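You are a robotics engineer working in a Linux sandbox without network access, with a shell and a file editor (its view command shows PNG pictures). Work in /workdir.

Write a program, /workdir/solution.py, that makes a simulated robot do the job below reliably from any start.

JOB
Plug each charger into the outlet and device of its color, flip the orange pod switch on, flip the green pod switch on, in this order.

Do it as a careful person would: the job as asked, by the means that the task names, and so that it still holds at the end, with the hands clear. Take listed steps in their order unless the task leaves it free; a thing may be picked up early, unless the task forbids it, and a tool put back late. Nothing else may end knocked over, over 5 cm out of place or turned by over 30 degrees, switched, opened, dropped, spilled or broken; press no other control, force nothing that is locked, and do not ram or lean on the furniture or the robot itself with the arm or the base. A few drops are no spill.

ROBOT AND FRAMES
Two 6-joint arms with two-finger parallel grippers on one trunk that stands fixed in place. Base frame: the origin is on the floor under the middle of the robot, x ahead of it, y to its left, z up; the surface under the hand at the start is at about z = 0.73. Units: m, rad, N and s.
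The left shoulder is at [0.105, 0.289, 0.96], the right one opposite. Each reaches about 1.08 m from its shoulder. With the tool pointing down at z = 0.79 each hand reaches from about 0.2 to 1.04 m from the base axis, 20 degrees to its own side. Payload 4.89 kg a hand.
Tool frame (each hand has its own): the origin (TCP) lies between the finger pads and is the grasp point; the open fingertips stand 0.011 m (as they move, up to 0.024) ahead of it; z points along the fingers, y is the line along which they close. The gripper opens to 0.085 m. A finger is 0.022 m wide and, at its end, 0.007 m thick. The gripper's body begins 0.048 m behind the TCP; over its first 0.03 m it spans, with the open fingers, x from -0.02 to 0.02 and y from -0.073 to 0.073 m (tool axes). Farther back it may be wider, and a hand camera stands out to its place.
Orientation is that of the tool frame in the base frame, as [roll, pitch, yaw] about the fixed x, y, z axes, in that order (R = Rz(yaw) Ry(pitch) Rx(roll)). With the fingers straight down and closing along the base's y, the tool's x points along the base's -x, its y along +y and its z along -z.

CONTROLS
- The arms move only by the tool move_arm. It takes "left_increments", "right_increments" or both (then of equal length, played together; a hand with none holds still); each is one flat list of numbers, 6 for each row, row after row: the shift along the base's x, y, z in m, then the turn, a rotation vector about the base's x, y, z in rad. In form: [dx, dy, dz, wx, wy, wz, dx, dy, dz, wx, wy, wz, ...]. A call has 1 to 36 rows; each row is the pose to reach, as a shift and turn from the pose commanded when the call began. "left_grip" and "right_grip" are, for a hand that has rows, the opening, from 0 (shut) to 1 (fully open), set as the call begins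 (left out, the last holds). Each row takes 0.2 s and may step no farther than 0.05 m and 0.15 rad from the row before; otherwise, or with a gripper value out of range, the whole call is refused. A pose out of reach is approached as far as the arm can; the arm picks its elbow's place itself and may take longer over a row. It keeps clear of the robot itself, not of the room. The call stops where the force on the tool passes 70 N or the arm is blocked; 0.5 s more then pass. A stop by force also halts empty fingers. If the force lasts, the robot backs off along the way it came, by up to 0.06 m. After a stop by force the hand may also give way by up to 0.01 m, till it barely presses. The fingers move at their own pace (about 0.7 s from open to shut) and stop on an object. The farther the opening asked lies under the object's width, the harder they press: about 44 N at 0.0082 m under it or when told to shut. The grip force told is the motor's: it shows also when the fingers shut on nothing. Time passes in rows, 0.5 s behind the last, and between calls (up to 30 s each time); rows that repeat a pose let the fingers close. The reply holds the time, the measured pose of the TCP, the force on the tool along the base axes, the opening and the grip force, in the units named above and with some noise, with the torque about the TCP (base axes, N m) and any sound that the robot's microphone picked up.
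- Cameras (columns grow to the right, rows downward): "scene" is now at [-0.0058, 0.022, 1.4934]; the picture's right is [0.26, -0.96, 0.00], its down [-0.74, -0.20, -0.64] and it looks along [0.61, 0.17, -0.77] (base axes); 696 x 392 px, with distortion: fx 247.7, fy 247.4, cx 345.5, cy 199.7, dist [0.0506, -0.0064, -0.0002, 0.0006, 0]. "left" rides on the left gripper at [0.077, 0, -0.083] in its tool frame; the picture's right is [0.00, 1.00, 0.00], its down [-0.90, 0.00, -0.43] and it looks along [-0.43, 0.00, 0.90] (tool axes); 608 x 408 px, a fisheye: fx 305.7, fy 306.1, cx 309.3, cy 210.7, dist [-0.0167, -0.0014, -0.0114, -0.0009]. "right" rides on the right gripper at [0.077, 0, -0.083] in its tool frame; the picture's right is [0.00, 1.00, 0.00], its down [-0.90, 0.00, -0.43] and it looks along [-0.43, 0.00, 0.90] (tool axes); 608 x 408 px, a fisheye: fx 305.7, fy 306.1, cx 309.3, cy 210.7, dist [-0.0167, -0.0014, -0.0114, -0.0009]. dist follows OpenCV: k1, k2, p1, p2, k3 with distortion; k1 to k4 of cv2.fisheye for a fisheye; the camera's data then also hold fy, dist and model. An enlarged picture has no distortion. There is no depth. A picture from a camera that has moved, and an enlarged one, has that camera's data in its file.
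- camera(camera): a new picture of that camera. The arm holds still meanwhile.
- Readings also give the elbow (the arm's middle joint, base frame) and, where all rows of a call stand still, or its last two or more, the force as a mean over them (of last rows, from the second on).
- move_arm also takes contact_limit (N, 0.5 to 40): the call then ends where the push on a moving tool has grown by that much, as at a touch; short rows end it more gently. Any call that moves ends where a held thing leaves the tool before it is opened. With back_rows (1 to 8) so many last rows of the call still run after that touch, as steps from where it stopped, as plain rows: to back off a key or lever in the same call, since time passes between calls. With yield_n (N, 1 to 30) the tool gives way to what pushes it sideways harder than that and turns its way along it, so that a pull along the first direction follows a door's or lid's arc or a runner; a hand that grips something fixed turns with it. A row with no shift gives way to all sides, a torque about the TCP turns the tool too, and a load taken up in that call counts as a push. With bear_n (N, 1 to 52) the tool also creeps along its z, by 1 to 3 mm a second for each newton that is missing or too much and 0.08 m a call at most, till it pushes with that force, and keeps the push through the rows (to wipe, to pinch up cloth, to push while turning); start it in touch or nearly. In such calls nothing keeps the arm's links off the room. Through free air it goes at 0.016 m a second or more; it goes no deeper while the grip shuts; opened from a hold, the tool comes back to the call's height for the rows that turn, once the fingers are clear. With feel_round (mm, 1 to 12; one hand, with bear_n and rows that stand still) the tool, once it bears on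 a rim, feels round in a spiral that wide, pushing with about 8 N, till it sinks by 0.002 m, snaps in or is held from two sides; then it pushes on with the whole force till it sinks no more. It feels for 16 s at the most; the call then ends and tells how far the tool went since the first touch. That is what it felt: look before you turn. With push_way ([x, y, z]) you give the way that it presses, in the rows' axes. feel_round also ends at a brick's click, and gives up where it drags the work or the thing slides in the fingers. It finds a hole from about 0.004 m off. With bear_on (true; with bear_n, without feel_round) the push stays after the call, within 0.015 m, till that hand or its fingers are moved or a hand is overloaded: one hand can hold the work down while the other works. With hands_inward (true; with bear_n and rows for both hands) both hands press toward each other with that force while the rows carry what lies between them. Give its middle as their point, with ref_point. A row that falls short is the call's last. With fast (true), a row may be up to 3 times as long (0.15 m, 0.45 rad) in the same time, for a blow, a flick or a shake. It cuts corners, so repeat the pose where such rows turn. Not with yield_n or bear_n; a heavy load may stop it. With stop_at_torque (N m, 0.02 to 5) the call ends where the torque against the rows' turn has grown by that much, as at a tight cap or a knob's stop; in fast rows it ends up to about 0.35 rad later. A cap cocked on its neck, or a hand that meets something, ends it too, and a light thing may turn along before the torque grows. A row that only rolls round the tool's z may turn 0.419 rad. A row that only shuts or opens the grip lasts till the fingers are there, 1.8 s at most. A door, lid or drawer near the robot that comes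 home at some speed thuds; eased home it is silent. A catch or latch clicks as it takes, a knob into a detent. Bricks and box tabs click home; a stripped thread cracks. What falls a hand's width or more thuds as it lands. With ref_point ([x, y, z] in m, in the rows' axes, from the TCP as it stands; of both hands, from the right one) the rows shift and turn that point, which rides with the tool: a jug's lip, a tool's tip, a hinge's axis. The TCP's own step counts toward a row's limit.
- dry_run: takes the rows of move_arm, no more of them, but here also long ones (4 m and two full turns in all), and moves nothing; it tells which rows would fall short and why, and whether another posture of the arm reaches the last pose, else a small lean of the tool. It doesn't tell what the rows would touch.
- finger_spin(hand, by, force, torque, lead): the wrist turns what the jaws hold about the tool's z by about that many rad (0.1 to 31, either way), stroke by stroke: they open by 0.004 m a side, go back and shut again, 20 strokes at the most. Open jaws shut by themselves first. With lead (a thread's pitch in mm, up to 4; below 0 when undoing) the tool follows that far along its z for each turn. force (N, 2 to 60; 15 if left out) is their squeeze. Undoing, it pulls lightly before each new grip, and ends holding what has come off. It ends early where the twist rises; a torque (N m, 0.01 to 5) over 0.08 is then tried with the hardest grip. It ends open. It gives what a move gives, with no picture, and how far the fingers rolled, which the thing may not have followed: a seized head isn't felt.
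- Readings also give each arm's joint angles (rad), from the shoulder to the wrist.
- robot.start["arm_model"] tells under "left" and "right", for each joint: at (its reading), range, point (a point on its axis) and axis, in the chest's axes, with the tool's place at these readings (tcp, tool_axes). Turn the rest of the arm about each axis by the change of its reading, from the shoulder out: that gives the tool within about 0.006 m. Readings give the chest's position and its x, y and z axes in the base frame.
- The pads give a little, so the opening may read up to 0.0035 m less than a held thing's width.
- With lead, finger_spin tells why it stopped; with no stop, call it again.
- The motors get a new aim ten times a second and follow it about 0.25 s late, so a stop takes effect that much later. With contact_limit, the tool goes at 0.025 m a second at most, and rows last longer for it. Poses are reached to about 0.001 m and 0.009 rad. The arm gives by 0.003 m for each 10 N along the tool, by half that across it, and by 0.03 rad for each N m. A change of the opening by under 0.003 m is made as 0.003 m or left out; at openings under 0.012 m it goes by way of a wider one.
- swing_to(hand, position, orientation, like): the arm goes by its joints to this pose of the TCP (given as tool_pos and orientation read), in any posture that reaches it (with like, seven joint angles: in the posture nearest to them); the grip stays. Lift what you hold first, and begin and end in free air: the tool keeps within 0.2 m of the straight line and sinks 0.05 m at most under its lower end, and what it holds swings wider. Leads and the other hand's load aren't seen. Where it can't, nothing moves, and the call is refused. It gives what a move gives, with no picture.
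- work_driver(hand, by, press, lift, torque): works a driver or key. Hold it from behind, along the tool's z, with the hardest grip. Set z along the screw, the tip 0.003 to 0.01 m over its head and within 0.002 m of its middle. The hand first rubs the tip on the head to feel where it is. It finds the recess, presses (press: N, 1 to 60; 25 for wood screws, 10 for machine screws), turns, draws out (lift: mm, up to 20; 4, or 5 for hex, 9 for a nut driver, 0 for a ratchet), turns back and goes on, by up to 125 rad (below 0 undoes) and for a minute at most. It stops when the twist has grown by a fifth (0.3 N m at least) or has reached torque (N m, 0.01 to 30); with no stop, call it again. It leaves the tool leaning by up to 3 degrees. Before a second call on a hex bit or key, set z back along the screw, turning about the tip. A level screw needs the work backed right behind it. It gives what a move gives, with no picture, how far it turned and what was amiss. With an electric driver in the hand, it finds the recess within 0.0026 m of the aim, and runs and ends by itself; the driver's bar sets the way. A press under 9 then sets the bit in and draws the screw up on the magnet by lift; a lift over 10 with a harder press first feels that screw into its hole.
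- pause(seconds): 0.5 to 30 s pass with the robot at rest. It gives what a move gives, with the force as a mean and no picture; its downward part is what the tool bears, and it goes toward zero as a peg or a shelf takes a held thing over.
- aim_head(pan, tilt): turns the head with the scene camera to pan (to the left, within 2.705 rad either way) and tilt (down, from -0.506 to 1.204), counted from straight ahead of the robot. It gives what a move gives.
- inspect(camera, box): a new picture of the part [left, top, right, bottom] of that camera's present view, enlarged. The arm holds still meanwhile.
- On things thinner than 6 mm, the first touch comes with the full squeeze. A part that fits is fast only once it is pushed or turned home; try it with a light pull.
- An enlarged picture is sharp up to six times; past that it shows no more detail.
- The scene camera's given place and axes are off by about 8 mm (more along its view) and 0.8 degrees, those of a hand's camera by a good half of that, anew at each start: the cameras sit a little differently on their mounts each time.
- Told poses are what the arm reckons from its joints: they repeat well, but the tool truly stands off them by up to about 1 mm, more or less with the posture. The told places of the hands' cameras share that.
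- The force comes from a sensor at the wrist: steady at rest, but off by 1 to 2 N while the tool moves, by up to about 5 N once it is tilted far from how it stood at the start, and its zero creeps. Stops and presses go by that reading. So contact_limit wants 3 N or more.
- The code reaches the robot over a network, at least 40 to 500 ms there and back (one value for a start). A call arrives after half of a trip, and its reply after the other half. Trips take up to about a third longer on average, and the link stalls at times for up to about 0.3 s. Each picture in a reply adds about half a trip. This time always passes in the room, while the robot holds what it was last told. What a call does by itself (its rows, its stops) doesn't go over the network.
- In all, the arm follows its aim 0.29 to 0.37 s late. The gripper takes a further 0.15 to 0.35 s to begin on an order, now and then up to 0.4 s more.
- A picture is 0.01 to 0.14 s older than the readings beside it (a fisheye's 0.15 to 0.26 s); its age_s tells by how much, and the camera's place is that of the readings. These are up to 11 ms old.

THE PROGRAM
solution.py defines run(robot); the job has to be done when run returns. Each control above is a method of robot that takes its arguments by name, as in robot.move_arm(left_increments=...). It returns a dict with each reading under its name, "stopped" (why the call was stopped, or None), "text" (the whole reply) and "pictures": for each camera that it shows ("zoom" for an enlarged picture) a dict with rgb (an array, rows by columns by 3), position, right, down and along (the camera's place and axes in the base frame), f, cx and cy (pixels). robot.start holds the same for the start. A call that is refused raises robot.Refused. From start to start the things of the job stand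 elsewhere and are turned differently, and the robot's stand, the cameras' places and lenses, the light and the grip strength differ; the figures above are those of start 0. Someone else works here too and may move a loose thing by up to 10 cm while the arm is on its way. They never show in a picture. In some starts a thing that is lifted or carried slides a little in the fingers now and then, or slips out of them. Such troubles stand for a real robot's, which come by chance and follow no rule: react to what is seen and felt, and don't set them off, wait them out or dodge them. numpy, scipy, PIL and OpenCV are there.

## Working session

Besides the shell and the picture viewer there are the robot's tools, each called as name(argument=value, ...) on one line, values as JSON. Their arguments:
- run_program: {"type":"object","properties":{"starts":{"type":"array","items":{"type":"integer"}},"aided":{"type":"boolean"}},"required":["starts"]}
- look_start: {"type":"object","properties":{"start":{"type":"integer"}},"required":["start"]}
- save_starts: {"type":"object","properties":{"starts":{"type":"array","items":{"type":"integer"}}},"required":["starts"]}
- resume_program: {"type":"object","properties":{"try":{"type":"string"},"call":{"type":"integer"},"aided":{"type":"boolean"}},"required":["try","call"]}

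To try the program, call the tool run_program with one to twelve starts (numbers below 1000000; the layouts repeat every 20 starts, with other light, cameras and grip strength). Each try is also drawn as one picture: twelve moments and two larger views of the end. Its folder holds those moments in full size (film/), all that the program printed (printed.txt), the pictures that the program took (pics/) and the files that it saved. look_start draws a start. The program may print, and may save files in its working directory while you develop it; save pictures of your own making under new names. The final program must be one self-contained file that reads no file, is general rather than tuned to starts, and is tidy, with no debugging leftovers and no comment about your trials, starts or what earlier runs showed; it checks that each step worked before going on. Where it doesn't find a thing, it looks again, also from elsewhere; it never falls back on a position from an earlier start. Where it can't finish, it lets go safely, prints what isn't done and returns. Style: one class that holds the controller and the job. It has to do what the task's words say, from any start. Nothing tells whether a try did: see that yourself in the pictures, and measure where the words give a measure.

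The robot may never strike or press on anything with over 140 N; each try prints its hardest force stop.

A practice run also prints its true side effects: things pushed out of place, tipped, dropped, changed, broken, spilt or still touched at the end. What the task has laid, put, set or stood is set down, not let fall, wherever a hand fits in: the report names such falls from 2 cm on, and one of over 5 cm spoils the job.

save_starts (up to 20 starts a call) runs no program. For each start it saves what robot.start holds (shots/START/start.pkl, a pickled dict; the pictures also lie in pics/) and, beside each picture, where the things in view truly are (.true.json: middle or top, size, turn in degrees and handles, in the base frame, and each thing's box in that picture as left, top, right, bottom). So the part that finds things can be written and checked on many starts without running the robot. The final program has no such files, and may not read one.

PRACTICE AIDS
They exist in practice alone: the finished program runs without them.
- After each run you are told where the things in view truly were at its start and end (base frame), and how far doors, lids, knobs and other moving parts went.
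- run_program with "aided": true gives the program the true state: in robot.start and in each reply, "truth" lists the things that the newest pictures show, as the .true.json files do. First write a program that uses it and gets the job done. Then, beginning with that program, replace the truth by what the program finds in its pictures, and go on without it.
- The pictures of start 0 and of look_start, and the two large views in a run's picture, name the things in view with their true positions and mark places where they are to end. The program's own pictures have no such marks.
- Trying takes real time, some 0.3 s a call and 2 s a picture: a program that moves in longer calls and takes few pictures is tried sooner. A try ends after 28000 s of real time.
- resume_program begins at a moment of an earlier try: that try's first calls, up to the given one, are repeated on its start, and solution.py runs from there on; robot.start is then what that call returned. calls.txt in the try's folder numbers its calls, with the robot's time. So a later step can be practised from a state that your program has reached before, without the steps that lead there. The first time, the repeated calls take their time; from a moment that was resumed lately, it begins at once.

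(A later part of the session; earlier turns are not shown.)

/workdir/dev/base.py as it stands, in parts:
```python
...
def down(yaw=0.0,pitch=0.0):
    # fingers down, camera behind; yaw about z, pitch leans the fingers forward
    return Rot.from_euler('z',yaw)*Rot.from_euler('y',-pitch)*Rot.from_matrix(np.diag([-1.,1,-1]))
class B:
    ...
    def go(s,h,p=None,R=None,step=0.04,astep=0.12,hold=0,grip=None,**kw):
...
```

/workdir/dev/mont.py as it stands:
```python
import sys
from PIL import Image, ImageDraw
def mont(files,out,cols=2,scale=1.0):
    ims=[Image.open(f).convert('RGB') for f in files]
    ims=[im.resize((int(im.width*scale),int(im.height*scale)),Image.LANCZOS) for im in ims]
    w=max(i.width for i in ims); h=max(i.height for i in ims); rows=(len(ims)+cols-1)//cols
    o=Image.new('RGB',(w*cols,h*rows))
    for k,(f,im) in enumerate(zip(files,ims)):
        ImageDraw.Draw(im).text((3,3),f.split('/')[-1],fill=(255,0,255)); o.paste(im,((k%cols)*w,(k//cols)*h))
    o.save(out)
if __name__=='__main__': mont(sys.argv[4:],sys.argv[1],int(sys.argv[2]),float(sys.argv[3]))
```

run_program(starts=[0], aided=true)

```text
start 0: the program ran to its end; ended at 145 s after 90 calls; force stops 0; side effects: none; picture: runs/005_start0/film.png
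truly, at the start (base frame, m): orange charger lead middle [0.627, 0.211, 0.734]; orange charger middle [0.668, 0.468, 0.747], turned -22.0 degrees; orange charger plug middle [0.634, -0.037, 0.736], turned -166.0 degrees; green charger lead middle [0.603, 0.278, 0.733]; green charger middle [0.573, 0.525, 0.747], turned -6.0 degrees; green charger plug middle [0.678, 0.054, 0.736], turned -150.0 degrees; blue charger lead middle [0.426, 0.165, 0.733]; blue charger middle [0.476, 0.396, 0.747], turned -24.0 degrees; blue charger plug middle [0.427, -0.06, 0.736], turned -168.0 degrees; yellow gear middle [0.624, -0.242, 0.752], turned -90.0 degrees; receiver module middle [0.678, -0.25, 0.755], turned -90.0 degrees; white gear middle [0.624, -0.31, 0.752], turned -90.0 degrees; drive housing middle [0.525, -0.32, 0.751], turned -90.0 degrees; battery pack middle [0.678, -0.31, 0.756], turned -90.0 degrees; red shaft gear middle [0.624, -0.378, 0.77], turned -90.0 degrees; drive motor middle [0.678, -0.37, 0.755], turned -90.0 degrees
truly, at the end (base frame, m): orange charger lead middle [0.611, 0.254, 0.741]; orange charger middle [0.668, 0.468, 0.747], turned -22.0 degrees; orange charger plug middle [0.706, 0.186, 0.777], turned -90.0 degrees; green charger lead middle [0.602, 0.279, 0.733]; green charger middle [0.573, 0.525, 0.747], turned -6.0 degrees; green charger plug middle [0.678, 0.054, 0.736], turned -150.0 degrees; blue charger lead middle [0.526, 0.23, 0.738]; blue charger middle [0.698, 0.365, 0.772], turned -90.0 degrees; blue charger plug middle [0.441, 0.018, 0.736], turned 170.0 degrees; orange pod switch middle [0.754, 0.182, 0.789], slid to -0.0 (shut 0.0, open 0.006); charging chart middle [0.892, 0.255, 0.863], turned -88.0 degrees; receiver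 module middle [0.678, -0.25, 0.755], turned -90.0 degrees
truly, parts that move: orange pod switch slides from 0 (shut) to 6 (open) mm: -0 at the start, -0 to -0 on the way, -0 at the end; green pod switch slides from 0 (shut) to 6 (open) mm: -0 at the start, -0 to -0 on the way, -0 at the end
 [0.3, -0.3, 0.0] T [0.04, 0.05, -0.03] w 0.0295 None []
[{'name': 'orange charger lead', 'centre': [0.611, 0.254, 0.741], 'corners': [[0.684, 0.186, 0.778], [0.654, 0.432, 0.747], [0.654, 0.432, 0.747], [0.539, 0.163, 0.736]], 'top_z': 0.778}, {'name': 'orange charger', 'centre': [0.668, 0.468, 0.747], 'size': [0.03, 0.034, 0.076], 'yaw': -22.0, 'tilt': 90, 'foot_top_z': [0.73, 0.764]}, {'name': 'orange charger plug', 'centre': [0.706, 0.186, 0.777], 'size': [0.012, 0.012, 0.045], 'yaw': -90.0, 'tilt': 87, 'foot_top_z': [0.77, 0.784]}, {'name': 'orange pod switch', 'centre': [0.754, 0.182, 0.789], 'handles': [[0.754, 0.182, 0.79]], 'moves': 'slides', 'axis': [-1.0, 0.0, 0.0], 'now': -0.0, 'shut_open': [0.0, 0.006]}]
right -> [0.775 0.182 0.84 ] at [0.742, 0.1836, 0.8435] [-3.14, -0.029, -3.14] F [0.2, -0.6, 0.3] T [0.07, 0.03, 0.0] w 0.0 None []
right -> [0.775 0.182 0.812] at [0.7413, 0.1835, 0.8152] [-3.138, -0.031, -3.139] F [0.5, -0.6, 0.7] T [0.08, 0.07, -0.01] w 0.0 None []
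right -> [0.768 0.182 0.812] at [0.7346, 0.1835, 0.8155] [-3.138, -0.031, -3.139] F [0.7, -0.8, 0.2] T [0.11, 0.12, -0.02] w 0.0 None []
right -> [0.766 0.182 0.812] at [0.7326, 0.1832, 0.8153] [-3.138, -0.031, -3.139] F [0.9, -0.1, 0.2] T [0.02, 0.13, -0.02] w 0.0 None []
right -> [0.764 0.182 0.812] at [0.7308, 0.1839, 0.8155] [-3.138, -0.031, -3.139] F [0.9, -0.2, 0.0] T [0.03, 0.15, -0.01] w 0.0 None []
right -> [0.762 0.182 0.812] at [0.7287, 0.1838, 0.8156] [-3.138, -0.031, -3.139] F [0.8, -0.7, 0.1] T [0.1, 0.11, -0.01] w 0.0 None []
right -> [0.76  0.182 0.812] at [0.7268, 0.1833, 0.8156] [-3.138, -0.031, -3.139] F [0.9, -0.6, -0.1] T [0.1, 0.14, 0.0] w 0.0 None []
right -> [0.758 0.182 0.812] at [0.7247, 0.1838, 0.8153] [-3.138, -0.031, -3.139] F [0.8, -0.9, 0.5] T [0.12, 0.1, -0.02] w 0.0 None []
right -> [0.756 0.182 0.812] at [0.7227, 0.1841, 0.8155] [-3.138, -0.031, -3.139] F [0.8, -0.6, 0.3] T [0.09, 0.11, -0.02] w 0.0 None []
right -> [0.754 0.182 0.812] at [0.7205, 0.1837, 0.8154] [-3.138, -0.031, -3.139] F [0.9, -0.6, 0.1] T [0.09, 0.13, -0.01] w 0.0 None []
right -> [0.772 0.182 0.812] at [0.7386, 0.1836, 0.8151] [-3.138, -0.031, -3.139] F [0.1, -0.4, -0.5] T [0.04, 0.01, -0.01] w 0.0 None []
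right -> [0.772 0.182 0.85 ] at [0.7383, 0.1839, 0.8532] [-3.14, -0.03, -3.14] F [0.5, -0.5, -0.2] T [0.06, 0.07, -0.01] w 0.0 None []
right -> [0.75  0.182 0.86 ] at [0.7171, 0.1838, 0.8632] [-3.138, -0.031, -3.14] F [0.6, -0.4, 0.5] T [0.06, 0.09, -0.01] w 0.0848 None []
```

```bash
cd /workdir; R=$(ls -d runs/* | tail -1); cut -c1-420 $R/printed.txt | sed 's/^left -> //;s/^right -> //;s/ None \[\]//' ; python3 dev/mont.py v/a.png 4 0.75 $R/pics/*zoom.png
```

```text
[0.4752 0.3942 0.8267] at [0.4752, 0.394, 0.8265] [3.14, 0.002, -1.988] F [-0.1, -0.5, 0.3] T [0.08, -0.01, 0.01] w 0.0512
[0.4752 0.3942 0.7567] at [0.4751, 0.3941, 0.7568] [3.14, 0.002, -1.99] F [0.5, -0.6, 0.2] T [0.08, 0.09, 0.02] w 0.0512
[0.4752 0.3942 0.7567] at [0.4751, 0.3941, 0.757] [3.14, 0.002, -1.99] F [0.0, -0.4, 0.4] T [0.04, 0.06, 0.01] w 0.03
[0.4752 0.3942 0.8167] at [0.4751, 0.3942, 0.817] [3.14, 0.002, -1.99] F [0.1, -0.3, -0.5] T [0.03, 0.04, 0.01] w 0.03
[0.64  0.365 0.82 ] at [0.6401, 0.3647, 0.8198] [-3.14, 0.002, 3.141] F [-0.2, 0.1, 0.0] T [-0.02, -0.04, 0.0] w 0.03
[0.675  0.3665 0.7835] at [0.675, 0.3664, 0.7834] [-3.14, 0.003, -3.14] F [-0.1, -0.4, -1.0] T [0.05, -0.01, 0.01] w 0.03
[0.675  0.3665 0.7835] at [0.6918, 0.3638, 0.7831] [3.14, -0.028, -3.135] F [-1.5, 0.5, -0.5] T [0.06, -0.04, -0.01] w 0.03 stopped in row 4 (left hand): it sank and bears again, or is held from two sides; the commanded pose is now the measured one ['the left tool went since the first touch: [0.011, -0.0027, 0.0]', 'stopped in row 4 (left hand): it sank and bears again, or is held from two sides; the commande
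[0.6918 0.3638 0.7831] at [0.6918, 0.3638, 0.783] [3.14, -0.028, -3.135] F [-0.6, -0.3, -0.9] T [0.11, -0.06, 0.01] w 0.03
[{'name': 'blue charger', 'centre': [0.693, 0.364, 0.773], 'size': [0.03, 0.034, 0.076], 'yaw': -89.0, 'tilt': 89, 'foot_top_z': [0.755, 0.791]}]
[0.6918 0.3638 0.7831] at [0.6962, 0.3637, 0.7832] [3.14, -0.037, -3.134] F [-20.5, 0.9, 3.4] T [0.07, -0.01, 0.05] w 0.03 None ['heard: snap']
[0.6918 0.3638 0.7831] at [0.6964, 0.3638, 0.7832] [3.14, -0.04, -3.136] F [-29.6, 0.6, 5.7] T [0.04, -0.02, 0.02] w 0.03
[0.6918 0.3638 0.7831] at [0.6981, 0.364, 0.7818] [-3.141, -0.046, -3.138] F [-34.4, 2.4, 5.8] T [-0.02, 0.11, -0.08] w 0.03
[0.6918 0.3638 0.7831] at [0.6986, 0.3641, 0.7818] [3.14, -0.058, -3.14] F [-38.0, 4.3, 4.0] T [0.06, 0.25, -0.11] w 0.03
[0.6918 0.3638 0.7831] at [0.6985, 0.3641, 0.7817] [3.14, -0.063, -3.14] F [-44.4, 3.2, 6.9] T [-0.06, 0.54, -0.1] w 0.03
[0.6918 0.3638 0.7831] at [0.6989, 0.3641, 0.7817] [3.14, -0.074, -3.14] F [-50.3, 4.7, 8.4] T [-0.04, 0.7, -0.1] w 0.03
[{'name': 'blue charger', 'centre': [0.698, 0.365, 0.772], 'size': [0.03, 0.034, 0.076], 'yaw': -90.0, 'tilt': 90, 'foot_top_z': [0.755, 0.789]}]
[0.6918 0.3638 0.7831] at [0.7094, 0.3694, 0.7829] [-3.138, -0.023, -3.14] F [-22.5, 15.8, 4.2] T [-0.08, -0.31, -0.1] w 0.0456
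[0.6918 0.3638 0.8531] at [0.7153, 0.3639, 0.8521] [-3.138, -0.026, -3.14] F [0.1, -0.2, -0.1] T [0.05, 0.01, 0.0] w 0.0468
[0.55 0.45 0.95] at [0.573, 0.4504, 0.9492] [-3.136, -0.024, -3.14] F [-0.8, -0.6, -0.7] T [0.1, -0.12, -0.01] w 0.0468
[ 0.6335 -0.0351  0.815 ] at [0.6329, -0.035, 0.8153] [3.138, 0.003, 1.819] F [-0.1, -0.1, 0.4] T [0.02, -0.03, 0.0] w 0.0283
[ 0.6335 -0.0351  0.755 ] at [0.6333, -0.0349, 0.7551] [3.138, 0.003, 1.821] F [0.0, -0.3, 0.3] T [0.04, -0.01, -0.01] w 0.0283
[ 0.6335 -0.0351  0.755 ] at [0.6333, -0.0349, 0.7552] [3.138, 0.004, 1.811] F [0.7, 0.2, 0.4] T [-0.04, 0.1, -0.01] w 0.012
[ 0.6335 -0.0351  0.825 ] at [0.6331, -0.0351, 0.8248] [3.138, 0.004, 1.811] F [0.5, -0.1, -1.3] T [0.03, 0.07, -0.03] w 0.012
[0.66  0.186 0.82 ] at [0.6598, 0.1859, 0.8201] [-3.138, 0.0, -3.14] F [0.0, -0.7, 0.1] T [0.09, -0.02, 0.0] w 0.012
[0.68  0.186 0.795] at [0.6797, 0.1863, 0.7948] [-3.138, 0.0, 3.142] F [0.1, -0.5, 0.5] T [0.06, 0.0, 0.0] w 0.012
[0.69  0.186 0.795] at [0.6896, 0.1856, 0.7949] [-3.138, 0.0, 3.142] F [-0.2, -0.5, 0.3] T [0.06, -0.04, 0.0] w 0.012
probe 0.003 0
[0.692 0.189 0.795] at [0.6917, 0.1884, 0.7951] [-3.138, 0.0, 3.142] F [0.0, -0.6, 0.0] T [0.08, -0.02, -0.01] w 0.012
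[0.7   0.189 0.795] at [0.6951, 0.189, 0.7951] [-3.135, -0.01, 3.139] F [-14.7, -4.9, 3.1] T [-0.05, 0.18, -0.11] w 0.012
[0.692 0.189 0.795] at [0.6919, 0.1889, 0.7952] [-3.138, 0.001, 3.141] F [0.4, -0.9, -0.1] T [0.13, 0.05, -0.02] w 0.012
probe 0.002 0
[0.692 0.188 0.795] at [0.6923, 0.188, 0.7951] [-3.138, 0.0, 3.141] F [0.0, -0.5, 0.2] T [0.07, 0.0, -0.01] w 0.012
[0.7   0.188 0.795] at [0.698, 0.1866, 0.7954] [-3.133, -0.004, 3.138] F [-5.3, -5.9, 1.7] T [-0.07, 0.08, -0.16] w 0.012
[0.692 0.188 0.795] at [0.6915, 0.1877, 0.7952] [-3.138, 0.0, -3.142] F [0.7, -0.4, 0.0] T [0.05, 0.09, -0.01] w 0.012
probe 0.001 0
[0.692 0.187 0.795] at [0.6917, 0.1866, 0.7954] [-3.138, 0.0, -3.142] F [0.8, -0.2, 0.0] T [0.02, 0.12, -0.02] w 0.012
[0.7   0.187 0.795] at [0.6981, 0.1862, 0.7955] [-3.135, -0.004, 3.138] F [-5.3, -4.3, 2.1] T [-0.02, 0.05, -0.1] w 0.012
[0.692 0.187 0.795] at [0.6916, 0.1866, 0.7954] [-3.138, 0.0, -3.141] F [0.0, -1.0, 0.3] T [0.16, 0.0, -0.01] w 0.012
probe 0 0
[0.692 0.186 0.795] at [0.6918, 0.1859, 0.7953] [-3.138, 0.0, -3.141] F [0.3, -0.6, 0.4] T [0.09, 0.05, -0.01] w 0.012
[0.7   0.186 0.795] at [0.698, 0.1862, 0.7955] [-3.138, -0.002, -3.141] F [-5.3, -1.3, 1.4] T [0.02, 0.02, -0.03] w 0.012
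[0.692 0.186 0.795] at [0.6919, 0.1853, 0.7956] [-3.138, 0.002, -3.141] F [0.2, -0.3, 0.2] T [0.05, 0.02, -0.01] w 0.012
probe -0.001 0
[0.692 0.185 0.795] at [0.6918, 0.1854, 0.7956] [-3.138, 0.0, -3.141] F [0.7, -0.6, -0.2] T [0.1, 0.09, -0.01] w 0.012
[0.7   0.185 0.795] at [0.6978, 0.1861, 0.7953] [-3.14, -0.002, -3.14] F [-4.5, 1.3, 0.9] T [0.11, 0.04, 0.04] w 0.012
[0.692 0.185 0.795] at [0.6921, 0.1841, 0.7956] [-3.138, 0.002, -3.141] F [0.6, -0.5, -0.1] T [0.07, 0.09, -0.02] w 0.012
probe -0.002 0
[0.692 0.184 0.795] at [0.6919, 0.1843, 0.7956] [-3.138, 0.0, -3.141] F [0.6, -0.5, 0.1] T [0.07, 0.08, -0.02] w 0.012
[0.7   0.184 0.795] at [0.695, 0.1838, 0.7956] [-3.134, -0.009, 3.14] F [-15.4, -5.3, 4.9] T [-0.01, 0.16, -0.14] w 0.012
[0.692 0.184 0.795] at [0.6917, 0.1834, 0.7953] [-3.138, 0.002, 3.141] F [0.6, -0.4, -0.2] T [0.05, 0.07, 0.0] w 0.012
probe 0 0.002
[0.692 0.186 0.797] at [0.6922, 0.1861, 0.797] [-3.138, 0.0, 3.141] F [0.5, -0.5, -0.2] T [0.07, 0.07, -0.01] w 0.012
[0.7   0.186 0.797] at [0.6949, 0.1863, 0.7975] [-3.135, -0.009, 3.14] F [-15.1, -4.6, 4.6] T [-0.03, 0.12, -0.12] w 0.012
[0.692 0.186 0.797] at [0.6921, 0.1855, 0.7975] [-3.138, 0.002, 3.142] F [0.3, -0.5, 0.2] T [0.07, 0.04, 0.0] w 0.012
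probe 0 0.001
[0.692 0.186 0.796] at [0.6921, 0.1853, 0.7963] [-3.138, 0.0, 3.142] F [0.5, -0.4, 0.2] T [0.07, 0.06, -0.01] w 0.012
[0.7   0.186 0.796] at [0.6982, 0.1861, 0.7958] [-3.138, -0.005, 3.142] F [-5.2, -0.7, -0.6] T [0.05, 0.07, -0.01] w 0.012
[0.692 0.186 0.796] at [0.692, 0.1852, 0.7966] [-3.138, 0.002, -3.141] F [0.4, -0.2, -0.3] T [0.03, 0.06, -0.01] w 0.012
probe 0 -0.001
[0.692 0.186 0.794] at [0.6919, 0.1854, 0.7948] [-3.138, 0.0, -3.141] F [0.4, -0.5, 0.5] T [0.08, 0.07, 0.0] w 0.012
[0.7   0.186 0.794] at [0.695, 0.1861, 0.7941] [-3.136, -0.012, 3.141] F [-14.5, -2.3, 3.8] T [-0.02, 0.2, -0.06] w 0.012
[0.692 0.186 0.794] at [0.6922, 0.1855, 0.7939] [-3.138, 0.001, 3.142] F [0.6, -0.6, 0.2] T [0.08, 0.08, -0.01] w 0.012
probe 0 -0.002
[0.692 0.186 0.793] at [0.6917, 0.1858, 0.7929] [-3.138, 0.0, 3.142] F [0.3, -0.3, 0.2] T [0.03, 0.02, 0.01] w 0.012
[0.7   0.186 0.793] at [0.6951, 0.1861, 0.7931] [-3.134, -0.01, 3.14] F [-14.5, -4.8, 3.8] T [-0.04, 0.18, -0.11] w 0.012
[0.692 0.186 0.793] at [0.6921, 0.1857, 0.7929] [-3.138, 0.002, 3.142] F [0.6, -0.5, -0.1] T [0.06, 0.1, -0.01] w 0.012
[0.692  0.1845 0.7965] at [0.692, 0.1847, 0.7972] [-3.138, 0.0, 3.142] F [0.4, -0.5, 0.1] T [0.06, 0.07, -0.02] w 0.012
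[0.692  0.1845 0.7965] at [0.7042, 0.186, 0.7962] [-3.138, -0.035, -3.136] F [-1.5, 0.1, 0.3] T [0.08, -0.04, 0.0] w 0.012 stopped in row 4 (right hand): it sank and bears again, or is held from two sides; the commanded pose is now the measured one ['the right tool went since the first touch: [0.0093, 0.0014, -0.0013]', 'heard: snap', 'stopped in row 4 (right hand): it sank and bears again, or is held from t
[0.7042 0.186  0.7962] at [0.7044, 0.1862, 0.7964] [-3.133, -0.044, -3.141] F [-15.7, -4.9, 2.1] T [-0.04, 0.17, -0.16] w 0.012
[0.7042 0.186  0.7962] at [0.7044, 0.1863, 0.7964] [-3.133, -0.047, -3.14] F [-22.3, -5.6, 3.3] T [-0.03, 0.14, -0.19] w 0.012
[0.7042 0.186  0.7962] at [0.7045, 0.1863, 0.7964] [-3.131, -0.049, -3.14] F [-26.2, -7.9, 6.1] T [-0.07, 0.19, -0.16] w 0.012
[0.7042 0.186  0.7962] at [0.7045, 0.1863, 0.7965] [-3.131, -0.052, -3.14] F [-33.2, -8.8, 6.9] T [-0.12, 0.19, -0.17] w 0.012
[0.7042 0.186  0.7962] at [0.7045, 0.1863, 0.7964] [-3.129, -0.052, -3.14] F [-0.2, -0.3, -0.1] T [0.02, -0.01, -0.01] w 0.0295
[0.7042 0.186  0.8462] at [0.7141, 0.186, 0.846] [-3.135, -0.035, -3.14] F [0.3, -0.3, 0.0] T [0.04, 0.05, -0.03] w 0.0295
[{'name': 'orange charger lead', 'centre': [0.611, 0.254, 0.741], 'corners': [[0.684, 0.186, 0.778], [0.654, 0.432, 0.747], [0.654, 0.432, 0.747], [0.539, 0.163, 0.736]], 'top_z': 0.778}, {'name': 'orange charger', 'centre': [0.668, 0.468, 0.747], 'size': [0.03, 0.034, 0.076], 'yaw': -22.0, 'tilt': 90, 'foot_top_z': [0.73, 0.764]}, {'name': 'orange charger plug', 'centre': [0.706, 0.186, 0.777], 'size': [0.012, 0.012
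[0.775 0.182 0.84 ] at [0.742, 0.1836, 0.8435] [-3.14, -0.029, -3.14] F [0.2, -0.6, 0.3] T [0.07, 0.03, 0.0] w 0.0
[0.775 0.182 0.812] at [0.7413, 0.1835, 0.8152] [-3.138, -0.031, -3.139] F [0.5, -0.6, 0.7] T [0.08, 0.07, -0.01] w 0.0
[0.768 0.182 0.812] at [0.7346, 0.1835, 0.8155] [-3.138, -0.031, -3.139] F [0.7, -0.8, 0.2] T [0.11, 0.12, -0.02] w 0.0
[0.766 0.182 0.812] at [0.7326, 0.1832, 0.8153] [-3.138, -0.031, -3.139] F [0.9, -0.1, 0.2] T [0.02, 0.13, -0.02] w 0.0
[0.764 0.182 0.812] at [0.7308, 0.1839, 0.8155] [-3.138, -0.031, -3.139] F [0.9, -0.2, 0.0] T [0.03, 0.15, -0.01] w 0.0
[0.762 0.182 0.812] at [0.7287, 0.1838, 0.8156] [-3.138, -0.031, -3.139] F [0.8, -0.7, 0.1] T [0.1, 0.11, -0.01] w 0.0
[0.76  0.182 0.812] at [0.7268, 0.1833, 0.8156] [-3.138, -0.031, -3.139] F [0.9, -0.6, -0.1] T [0.1, 0.14, 0.0] w 0.0
[0.758 0.182 0.812] at [0.7247, 0.1838, 0.8153] [-3.138, -0.031, -3.139] F [0.8, -0.9, 0.5] T [0.12, 0.1, -0.02] w 0.0
[0.756 0.182 0.812] at [0.7227, 0.1841, 0.8155] [-3.138, -0.031, -3.139] F [0.8, -0.6, 0.3] T [0.09, 0.11, -0.02] w 0.0
[0.754 0.182 0.812] at [0.7205, 0.1837, 0.8154] [-3.138, -0.031, -3.139] F [0.9, -0.6, 0.1] T [0.09, 0.13, -0.01] w 0.0
[0.772 0.182 0.812] at [0.7386, 0.1836, 0.8151] [-3.138, -0.031, -3.139] F [0.1, -0.4, -0.5] T [0.04, 0.01, -0.01] w 0.0
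[0.772 0.182 0.85 ] at [0.7383, 0.1839, 0.8532] [-3.14, -0.03, -3.14] F [0.5, -0.5, -0.2] T [0.06, 0.07, -0.01] w 0.0
[0.75  0.182 0.86 ] at [0.7171, 0.1838, 0.8632] [-3.138, -0.031, -3.14] F [0.6, -0.4, 0.5] T [0.06, 0.09, -0.01] w 0.0848
```

View /workdir/v/a.png

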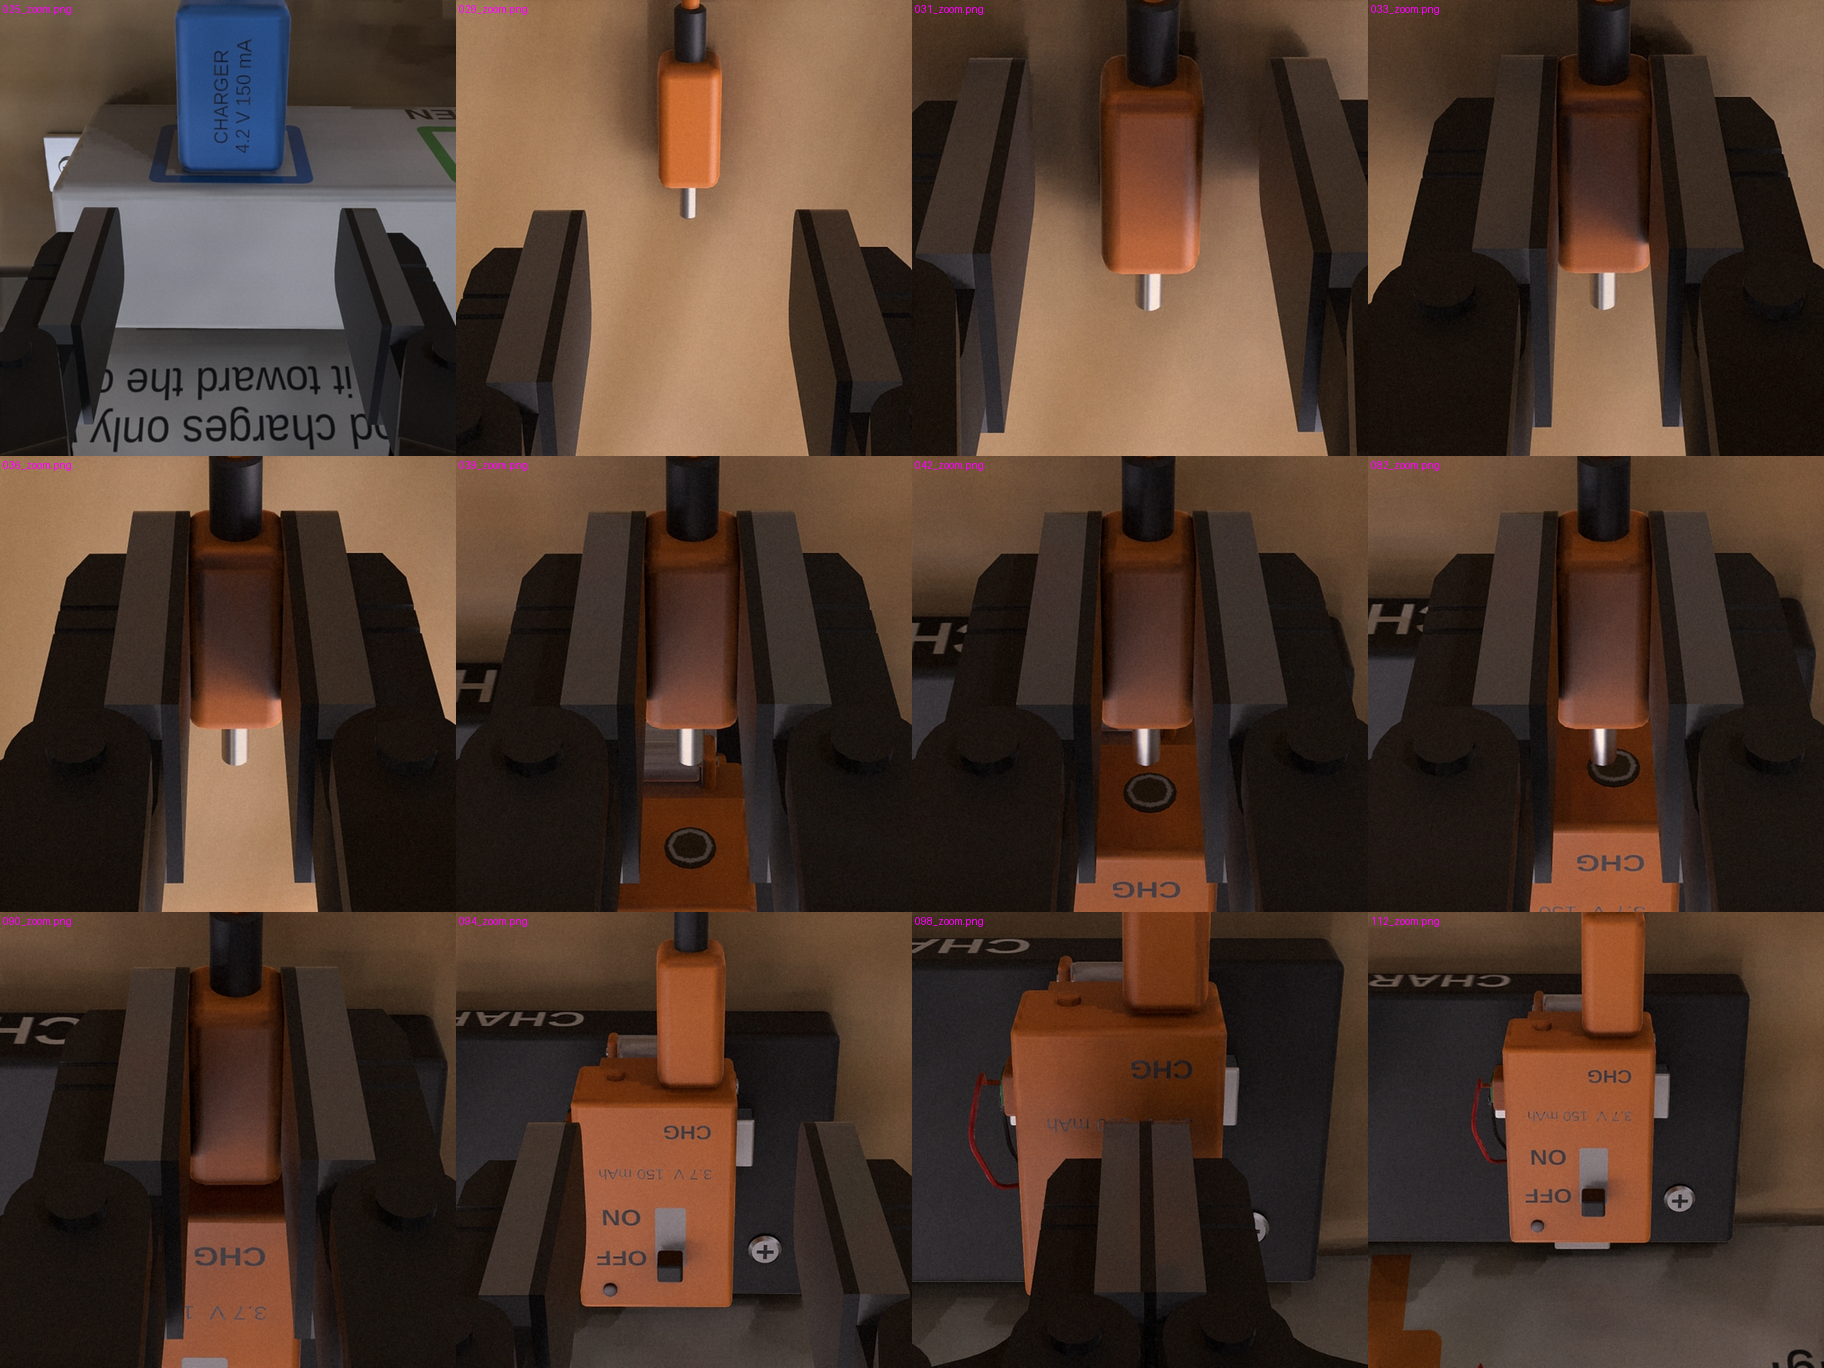

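```bash
cd /workdir; cat dev/base.py > solution.py; cat >> solution.py <<'E'
import json
def run(robot):
    b=B(robot); th={}
    def note(r):
        for t in r.get('truth',[]): th[t['name']]=t
    note(robot.start)
    b.go('right',[0.42,-0.55,1.10],down(0))
    R=down(0,0.3)
    first=True
    for cx,cy in [(0.28,0.55),(0.52,0.55),(0.52,0.30),(0.52,0.05),(0.28,0.05),(0.28,0.30)]:
        b.go('left',np.array([cx,cy,1.05])-R.apply([0.077,0,-0.083]),R,hold=2); note(robot.camera(camera='left'))
    b.go('left',[0.36,0.30,0.85],down(0),hold=2); robot.inspect(camera='left',box=[160,170,460,407])
    b.go('left',grip=0.33,hold=5); robot.inspect(camera='left',box=[230,210,390,370])
    for kind,w,z in (('charger',0.55,0.83),('charger plug',0.33,0.815)):
        for c in ('blue','green','orange'):
            t=th[f'{c} {kind}']; a=np.radians(t['yaw']+90); e=np.array([np.cos(a),np.sin(a),0])
            p=np.array(t['centre']); p[2]=z
            b.go('left',p,down(a),grip=w,hold=2); note(robot.inspect(camera='left',box=[209,110,409,310]))
    json.dump(th,open('truth.json','w'))
E
```

```text
(no output)
```

run_program(starts=[20,21,22,23,24,25,26,27,28,29], aided=true)

```text
start 20: the program ran to its end; ended at 55 s after 29 calls; force stops 0; side effects: none; picture: runs/006_start20/film.png
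truly, at the start (base frame, m): orange charger lead middle [0.627, 0.211, 0.734]; orange charger middle [0.668, 0.468, 0.747], turned -22.0 degrees; orange charger plug middle [0.634, -0.037, 0.736], turned -166.0 degrees; green charger lead middle [0.603, 0.279, 0.733]; green charger middle [0.573, 0.525, 0.747], turned -6.0 degrees; green charger plug middle [0.678, 0.054, 0.736], turned -150.0 degrees; blue charger lead middle [0.426, 0.165, 0.733]; blue charger middle [0.475, 0.396, 0.747], turned -24.0 degrees; blue charger plug middle [0.427, -0.06, 0.736], turned -168.0 degrees
truly, at the end (base frame, m): orange charger lead middle [0.627, 0.211, 0.734]; orange charger middle [0.668, 0.468, 0.747], turned -22.0 degrees; orange charger plug middle [0.634, -0.037, 0.736], turned -166.0 degrees; green charger lead middle [0.603, 0.279, 0.733]; green charger middle [0.573, 0.525, 0.747], turned -6.0 degrees; green charger plug middle [0.678, 0.054, 0.736], turned -150.0 degrees; blue charger lead middle [0.426, 0.165, 0.733]; blue charger middle [0.475, 0.396, 0.747], turned -24.0 degrees; blue charger plug middle [0.427, -0.06, 0.736], turned -168.0 degrees; yellow gear middle [0.624, -0.242, 0.752], turned -90.0 degrees; receiver module middle [0.678, -0.25, 0.755], turned -90.0 degrees; white gear middle [0.624, -0.31, 0.752], turned -90.0 degrees; battery pack middle [0.678, -0.31, 0.756], turned -90.0 degrees; drive housing middle [0.525, -0.32, 0.751], turned -90.0 degrees; drive motor middle [0.678, -0.37, 0.755], turned -90.0 degrees; red shaft gear middle [0.624, -0.378, 0.77], turned -90.0 degrees
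truly, parts that move: red mailer right inner wall turns from 90 (shut) to 0 (open) degrees: 0 at the start, 0 to 0 on the way, 0 at the end
right -> [ 0.42 -0.55  1.1 ] at [0.42, -0.5505, 1.1006] [3.138, 0.002, 3.142] F [0.1, 1.2, 0.1] T [-0.17, 0.03, 0.0] w 0.0852 None []
left -> [0.3781 0.55   0.9935] at [0.3781, 0.5501, 0.9933] [3.14, 0.302, -3.138] F [0.9, 0.6, -0.5] T [-0.05, 0.1, -0.02] w 0.0852 None []
left -> [0.6181 0.55   0.9935] at [0.6183, 0.5496, 0.9935] [3.142, 0.3, -3.138] F [0.7, 0.2, -0.7] T [-0.01, 0.07, 0.0] w 0.0852 None []
left -> [0.6181 0.3    0.9935] at [0.618, 0.2996, 0.993] [3.14, 0.302, -3.138] F [0.6, 0.6, -1.1] T [-0.07, 0.06, -0.01] w 0.0852 None []
left -> [0.6181 0.05   0.9935] at [0.6184, 0.0498, 0.9934] [-3.142, 0.302, -3.138] F [0.6, 0.5, -0.8] T [-0.06, 0.06, -0.01] w 0.0852 None []
left -> [0.3781 0.05   0.9935] at [0.3778, 0.05, 0.9933] [-3.142, 0.302, -3.138] F [0.4, 0.7, -0.8] T [-0.08, 0.03, -0.02] w 0.0852 None []
left -> [0.3781 0.3    0.9935] at [0.3776, 0.2998, 0.9933] [3.14, 0.3, -3.14] F [0.5, -0.2, -0.8] T [0.04, 0.04, 0.01] w 0.0852 None []
left -> [0.36 0.3  0.85] at [0.36, 0.2999, 0.8492] [3.138, -0.001, 3.141] F [0.1, 0.1, -0.4] T [-0.01, 0.0, 0.0] w 0.0852 None []
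left -> [0.36 0.3  0.85] at [0.36, 0.2999, 0.8494] [3.138, -0.001, 3.141] F [0.1, 0.0, -0.5] T [0.0, 0.01, 0.01] w 0.0284 None []
left -> [0.475 0.396 0.83 ] at [0.475, 0.3961, 0.8301] [3.138, -0.002, -1.986] F [-0.2, 0.1, 0.0] T [-0.02, -0.04, -0.01] w 0.0464 None []
left -> [0.573 0.525 0.83 ] at [0.5731, 0.5251, 0.8301] [3.14, 0.002, -1.679] F [-0.4, 0.3, -0.2] T [-0.04, -0.07, 0.0] w 0.0464 None []
left -> [0.668 0.468 0.83 ] at [0.668, 0.4677, 0.83] [-3.141, -0.003, -1.953] F [0.2, 0.7, 0.0] T [-0.1, 0.03, -0.01] w 0.0464 None []
left -> [ 0.427 -0.06   0.815] at [0.4269, -0.0605, 0.8149] [3.14, -0.002, 1.78] F [-0.4, 0.9, -0.4] T [-0.12, -0.05, 0.0] w 0.0284 None []
left -> [0.678 0.054 0.815] at [0.6778, 0.0541, 0.8148] [3.138, 0.0, 2.093] F [0.1, 0.2, 0.3] T [-0.04, 0.01, -0.01] w 0.0284 None []
left -> [ 0.634 -0.037  0.815] at [0.6338, -0.037, 0.815] [3.138, -0.001, 1.815] F [-0.1, 0.2, -0.1] T [-0.03, -0.01, 0.0] w 0.0284 None []

start 21: the program ran to its end; ended at 44 s after 29 calls; force stops 0; side effects: none; picture: runs/006_start21/film.png
truly, at the start (base frame, m): orange charger lead middle [0.62, 0.227, 0.733]; orange charger middle [0.67, 0.482, 0.747], turned -24.0 degrees; orange charger plug middle [0.621, -0.022, 0.736], turned -168.0 degrees; green charger lead middle [0.568, 0.329, 0.733]; green charger middle [0.597, 0.575, 0.747], turned -19.0 degrees; green charger plug middle [0.589, 0.093, 0.736], turned -163.0 degrees; blue charger lead middle [0.453, 0.263, 0.733]; blue charger middle [0.497, 0.495, 0.747], turned -23.0 degrees; blue charger plug middle [0.46, 0.038, 0.736], turned -167.0 degrees; yellow gear middle [0.624, -0.192, 0.752], turned -90.0 degrees; drive housing middle [0.525, -0.27, 0.751], turned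 -90.0 degrees; receiver module middle [0.678, -0.2, 0.755], turned -90.0 degrees; white gear middle [0.624, -0.26, 0.752], turned -90.0 degrees
truly, at the end (base frame, m): orange charger lead middle [0.62, 0.227, 0.733]; orange charger middle [0.67, 0.482, 0.747], turned -24.0 degrees; orange charger plug middle [0.621, -0.022, 0.736], turned -168.0 degrees; green charger lead middle [0.568, 0.329, 0.733]; green charger middle [0.597, 0.575, 0.747], turned -19.0 degrees; green charger plug middle [0.589, 0.093, 0.736], turned -163.0 degrees; blue charger lead middle [0.453, 0.263, 0.733]; blue charger middle [0.497, 0.495, 0.747], turned -23.0 degrees; blue charger plug middle [0.46, 0.038, 0.736], turned -167.0 degrees; yellow gear middle [0.624, -0.192, 0.752], turned -90.0 degrees; receiver module middle [0.678, -0.2, 0.755], turned -90.0 degrees; white gear middle [0.624, -0.26, 0.752], turned -90.0 degrees; battery pack middle [0.678, -0.26, 0.756], turned -90.0 degrees; drive housing middle [0.525, -0.27, 0.751], turned -90.0 degrees; drive motor middle [0.678, -0.32, 0.755], turned -90.0 degrees; red shaft gear middle [0.624, -0.328, 0.77], turned -90.0 degrees
right -> [ 0.42 -0.55  1.1 ] at [0.4196, -0.55, 1.1] [3.138, 0.0, -3.141] F [-0.2, 0.2, 0.1] T [-0.04, 0.0, 0.01] w 0.0852 None []
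left -> [0.3781 0.55   0.9935] at [0.3782, 0.5501, 0.9931] [-3.142, 0.297, 3.14] F [0.1, -0.3, -0.1] T [0.07, 0.02, -0.01] w 0.0852 None []
left -> [0.6181 0.55   0.9935] at [0.6182, 0.5498, 0.9932] [-3.141, 0.295, 3.14] F [-0.2, 0.0, -0.5] T [0.01, -0.04, 0.0] w 0.0852 None []
left -> [0.6181 0.3    0.9935] at [0.6178, 0.2995, 0.9933] [3.141, 0.302, 3.14] F [0.2, 0.0, -0.4] T [0.03, 0.01, -0.02] w 0.0852 None []
left -> [0.6181 0.05   0.9935] at [0.6179, 0.0496, 0.9934] [3.141, 0.302, 3.14] F [0.0, -0.4, -0.2] T [0.08, 0.02, 0.04] w 0.0852 None []
left -> [0.3781 0.05   0.9935] at [0.3782, 0.0505, 0.9929] [3.141, 0.302, 3.14] F [0.0, -0.4, -0.2] T [0.08, -0.01, 0.02] w 0.0852 None []
left -> [0.3781 0.3    0.9935] at [0.3778, 0.2997, 0.9932] [3.141, 0.302, 3.14] F [-0.2, -0.6, -0.5] T [0.11, -0.06, 0.06] w 0.0852 None []
left -> [0.36 0.3  0.85] at [0.3595, 0.2995, 0.8496] [-3.141, 0.0, -3.142] F [-0.2, 0.1, 0.0] T [0.03, -0.02, 0.01] w 0.0852 None []
left -> [0.36 0.3  0.85] at [0.3595, 0.2995, 0.8498] [-3.141, 0.0, -3.142] F [-0.1, 0.2, 0.2] T [0.02, -0.01, 0.01] w 0.0284 None []
left -> [0.497 0.495 0.83 ] at [0.4968, 0.4955, 0.83] [-3.14, 0.002, -1.969] F [0.2, 0.0, -0.4] T [0.01, 0.0, 0.01] w 0.0464 None []
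left -> [0.597 0.575 0.83 ] at [0.5968, 0.5745, 0.8299] [-3.14, 0.0, -1.898] F [-0.2, 0.0, 0.1] T [-0.01, -0.03, 0.01] w 0.0464 None []
left -> [0.67  0.482 0.83 ] at [0.6703, 0.4816, 0.8298] [3.138, 0.0, -1.984] F [0.0, 0.2, 0.4] T [-0.04, 0.0, 0.0] w 0.0464 None []
left -> [0.46  0.038 0.815] at [0.4598, 0.0375, 0.8147] [3.14, 0.003, 1.799] F [-0.5, 0.0, 0.1] T [0.03, -0.04, 0.0] w 0.0284 None []
left -> [0.589 0.093 0.815] at [0.589, 0.0931, 0.8148] [3.138, -0.002, 1.873] F [-0.1, -0.3, -0.1] T [0.08, -0.01, 0.01] w 0.0284 None []
left -> [ 0.621 -0.022  0.815] at [0.6207, -0.0226, 0.8147] [3.138, 0.0, 1.782] F [0.0, 0.4, 0.2] T [-0.04, 0.02, 0.01] w 0.0284 None []

start 22: the program ran to its end; ended at 46 s after 29 calls; force stops 0; side effects: none; picture: runs/006_start22/film.png
truly, at the start (base frame, m): orange charger lead middle [0.643, 0.255, 0.733]; orange charger middle [0.661, 0.515, 0.747], turned -17.0 degrees; orange charger plug middle [0.676, 0.009, 0.736], turned -161.0 degrees; green charger lead middle [0.557, 0.3, 0.733]; green charger middle [0.58, 0.547, 0.747], turned -18.0 degrees; green charger plug middle [0.583, 0.065, 0.736], turned -162.0 degrees; blue charger lead middle [0.491, 0.291, 0.733]; blue charger middle [0.51, 0.526, 0.747], turned -17.0 degrees; blue charger plug middle [0.521, 0.068, 0.736], turned -161.0 degrees; yellow gear middle [0.624, -0.192, 0.752], turned -90.0 degrees; receiver module middle [0.678, -0.2, 0.755], turned -90.0 degrees; white gear middle [0.624, -0.26, 0.752], turned -90.0 degrees; battery pack middle [0.678, -0.26, 0.756], turned -90.0 degrees; drive housing middle [0.525, -0.27, 0.751], turned -90.0 degrees; red shaft gear middle [0.624, -0.328, 0.77], turned -90.0 degrees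; drive motor middle [0.678, -0.32, 0.755], turned -90.0 degrees
truly, at the end (base frame, m): orange charger lead middle [0.643, 0.255, 0.733]; orange charger middle [0.661, 0.515, 0.747], turned -17.0 degrees; orange charger plug middle [0.676, 0.009, 0.736], turned -161.0 degrees; green charger lead middle [0.557, 0.3, 0.733]; green charger middle [0.58, 0.547, 0.747], turned -18.0 degrees; green charger plug middle [0.583, 0.065, 0.736], turned -162.0 degrees; blue charger lead middle [0.491, 0.291, 0.733]; blue charger middle [0.51, 0.526, 0.747], turned -17.0 degrees; blue charger plug middle [0.521, 0.068, 0.736], turned -161.0 degrees; yellow gear middle [0.624, -0.192, 0.752], turned -90.0 degrees; receiver module middle [0.678, -0.2, 0.755], turned -90.0 degrees; battery pack middle [0.678, -0.26, 0.756], turned -90.0 degrees; white gear middle [0.624, -0.26, 0.752], turned -90.0 degrees; drive housing middle [0.525, -0.27, 0.751], turned -90.0 degrees; drive motor middle [0.678, -0.32, 0.755], turned -90.0 degrees; red shaft gear middle [0.624, -0.328, 0.77], turned -90.0 degrees
right -> [ 0.42 -0.55  1.1 ] at [0.4197, -0.5496, 1.1001] [3.136, 0.002, 3.14] F [0.1, 0.7, -0.5] T [-0.11, 0.04, 0.0] w 0.0853 None []
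left -> [0.3781 0.55   0.9935] at [0.3778, 0.5502, 0.9937] [-3.14, 0.302, -3.138] F [-0.1, -0.3, -0.9] T [0.03, -0.06, 0.03] w 0.0853 None []
left -> [0.6181 0.55   0.9935] at [0.6181, 0.5499, 0.993] [-3.14, 0.3, -3.138] F [-1.0, -0.1, -1.3] T [-0.01, -0.2, 0.0] w 0.0853 None []
left -> [0.6181 0.3    0.9935] at [0.6176, 0.3, 0.9932] [-3.14, 0.3, -3.136] F [-0.6, 0.2, -1.5] T [-0.02, -0.14, -0.01] w 0.0853 None []
left -> [0.6181 0.05   0.9935] at [0.6176, 0.0503, 0.9933] [-3.138, 0.3, -3.136] F [-0.7, 0.0, -0.7] T [0.0, -0.11, -0.02] w 0.0853 None []
left -> [0.3781 0.05   0.9935] at [0.378, 0.0506, 0.9927] [-3.138, 0.302, -3.136] F [0.0, 0.0, -0.8] T [0.02, -0.03, 0.02] w 0.0853 None []
left -> [0.3781 0.3    0.9935] at [0.3774, 0.3, 0.9933] [-3.141, 0.298, -3.14] F [-0.7, -0.9, -0.9] T [0.13, -0.16, 0.03] w 0.0853 None []
left -> [0.36 0.3  0.85] at [0.3595, 0.2999, 0.8498] [3.14, 0.002, -3.141] F [-1.0, -0.2, -0.6] T [0.01, -0.15, 0.04] w 0.0853 None []
left -> [0.36 0.3  0.85] at [0.3595, 0.3, 0.8499] [3.14, 0.002, -3.141] F [-0.9, -0.3, -0.7] T [0.02, -0.14, 0.04] w 0.028 None []
left -> [0.51  0.526 0.83 ] at [0.5095, 0.5268, 0.8299] [3.142, 0.002, -1.869] F [-0.3, -0.7, -0.6] T [0.1, -0.06, 0.01] w 0.0473 None []
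left -> [0.58  0.547 0.83 ] at [0.5799, 0.5475, 0.8296] [3.138, 0.0, -1.883] F [-0.8, -0.1, 0.0] T [0.0, -0.14, 0.0] w 0.0473 None []
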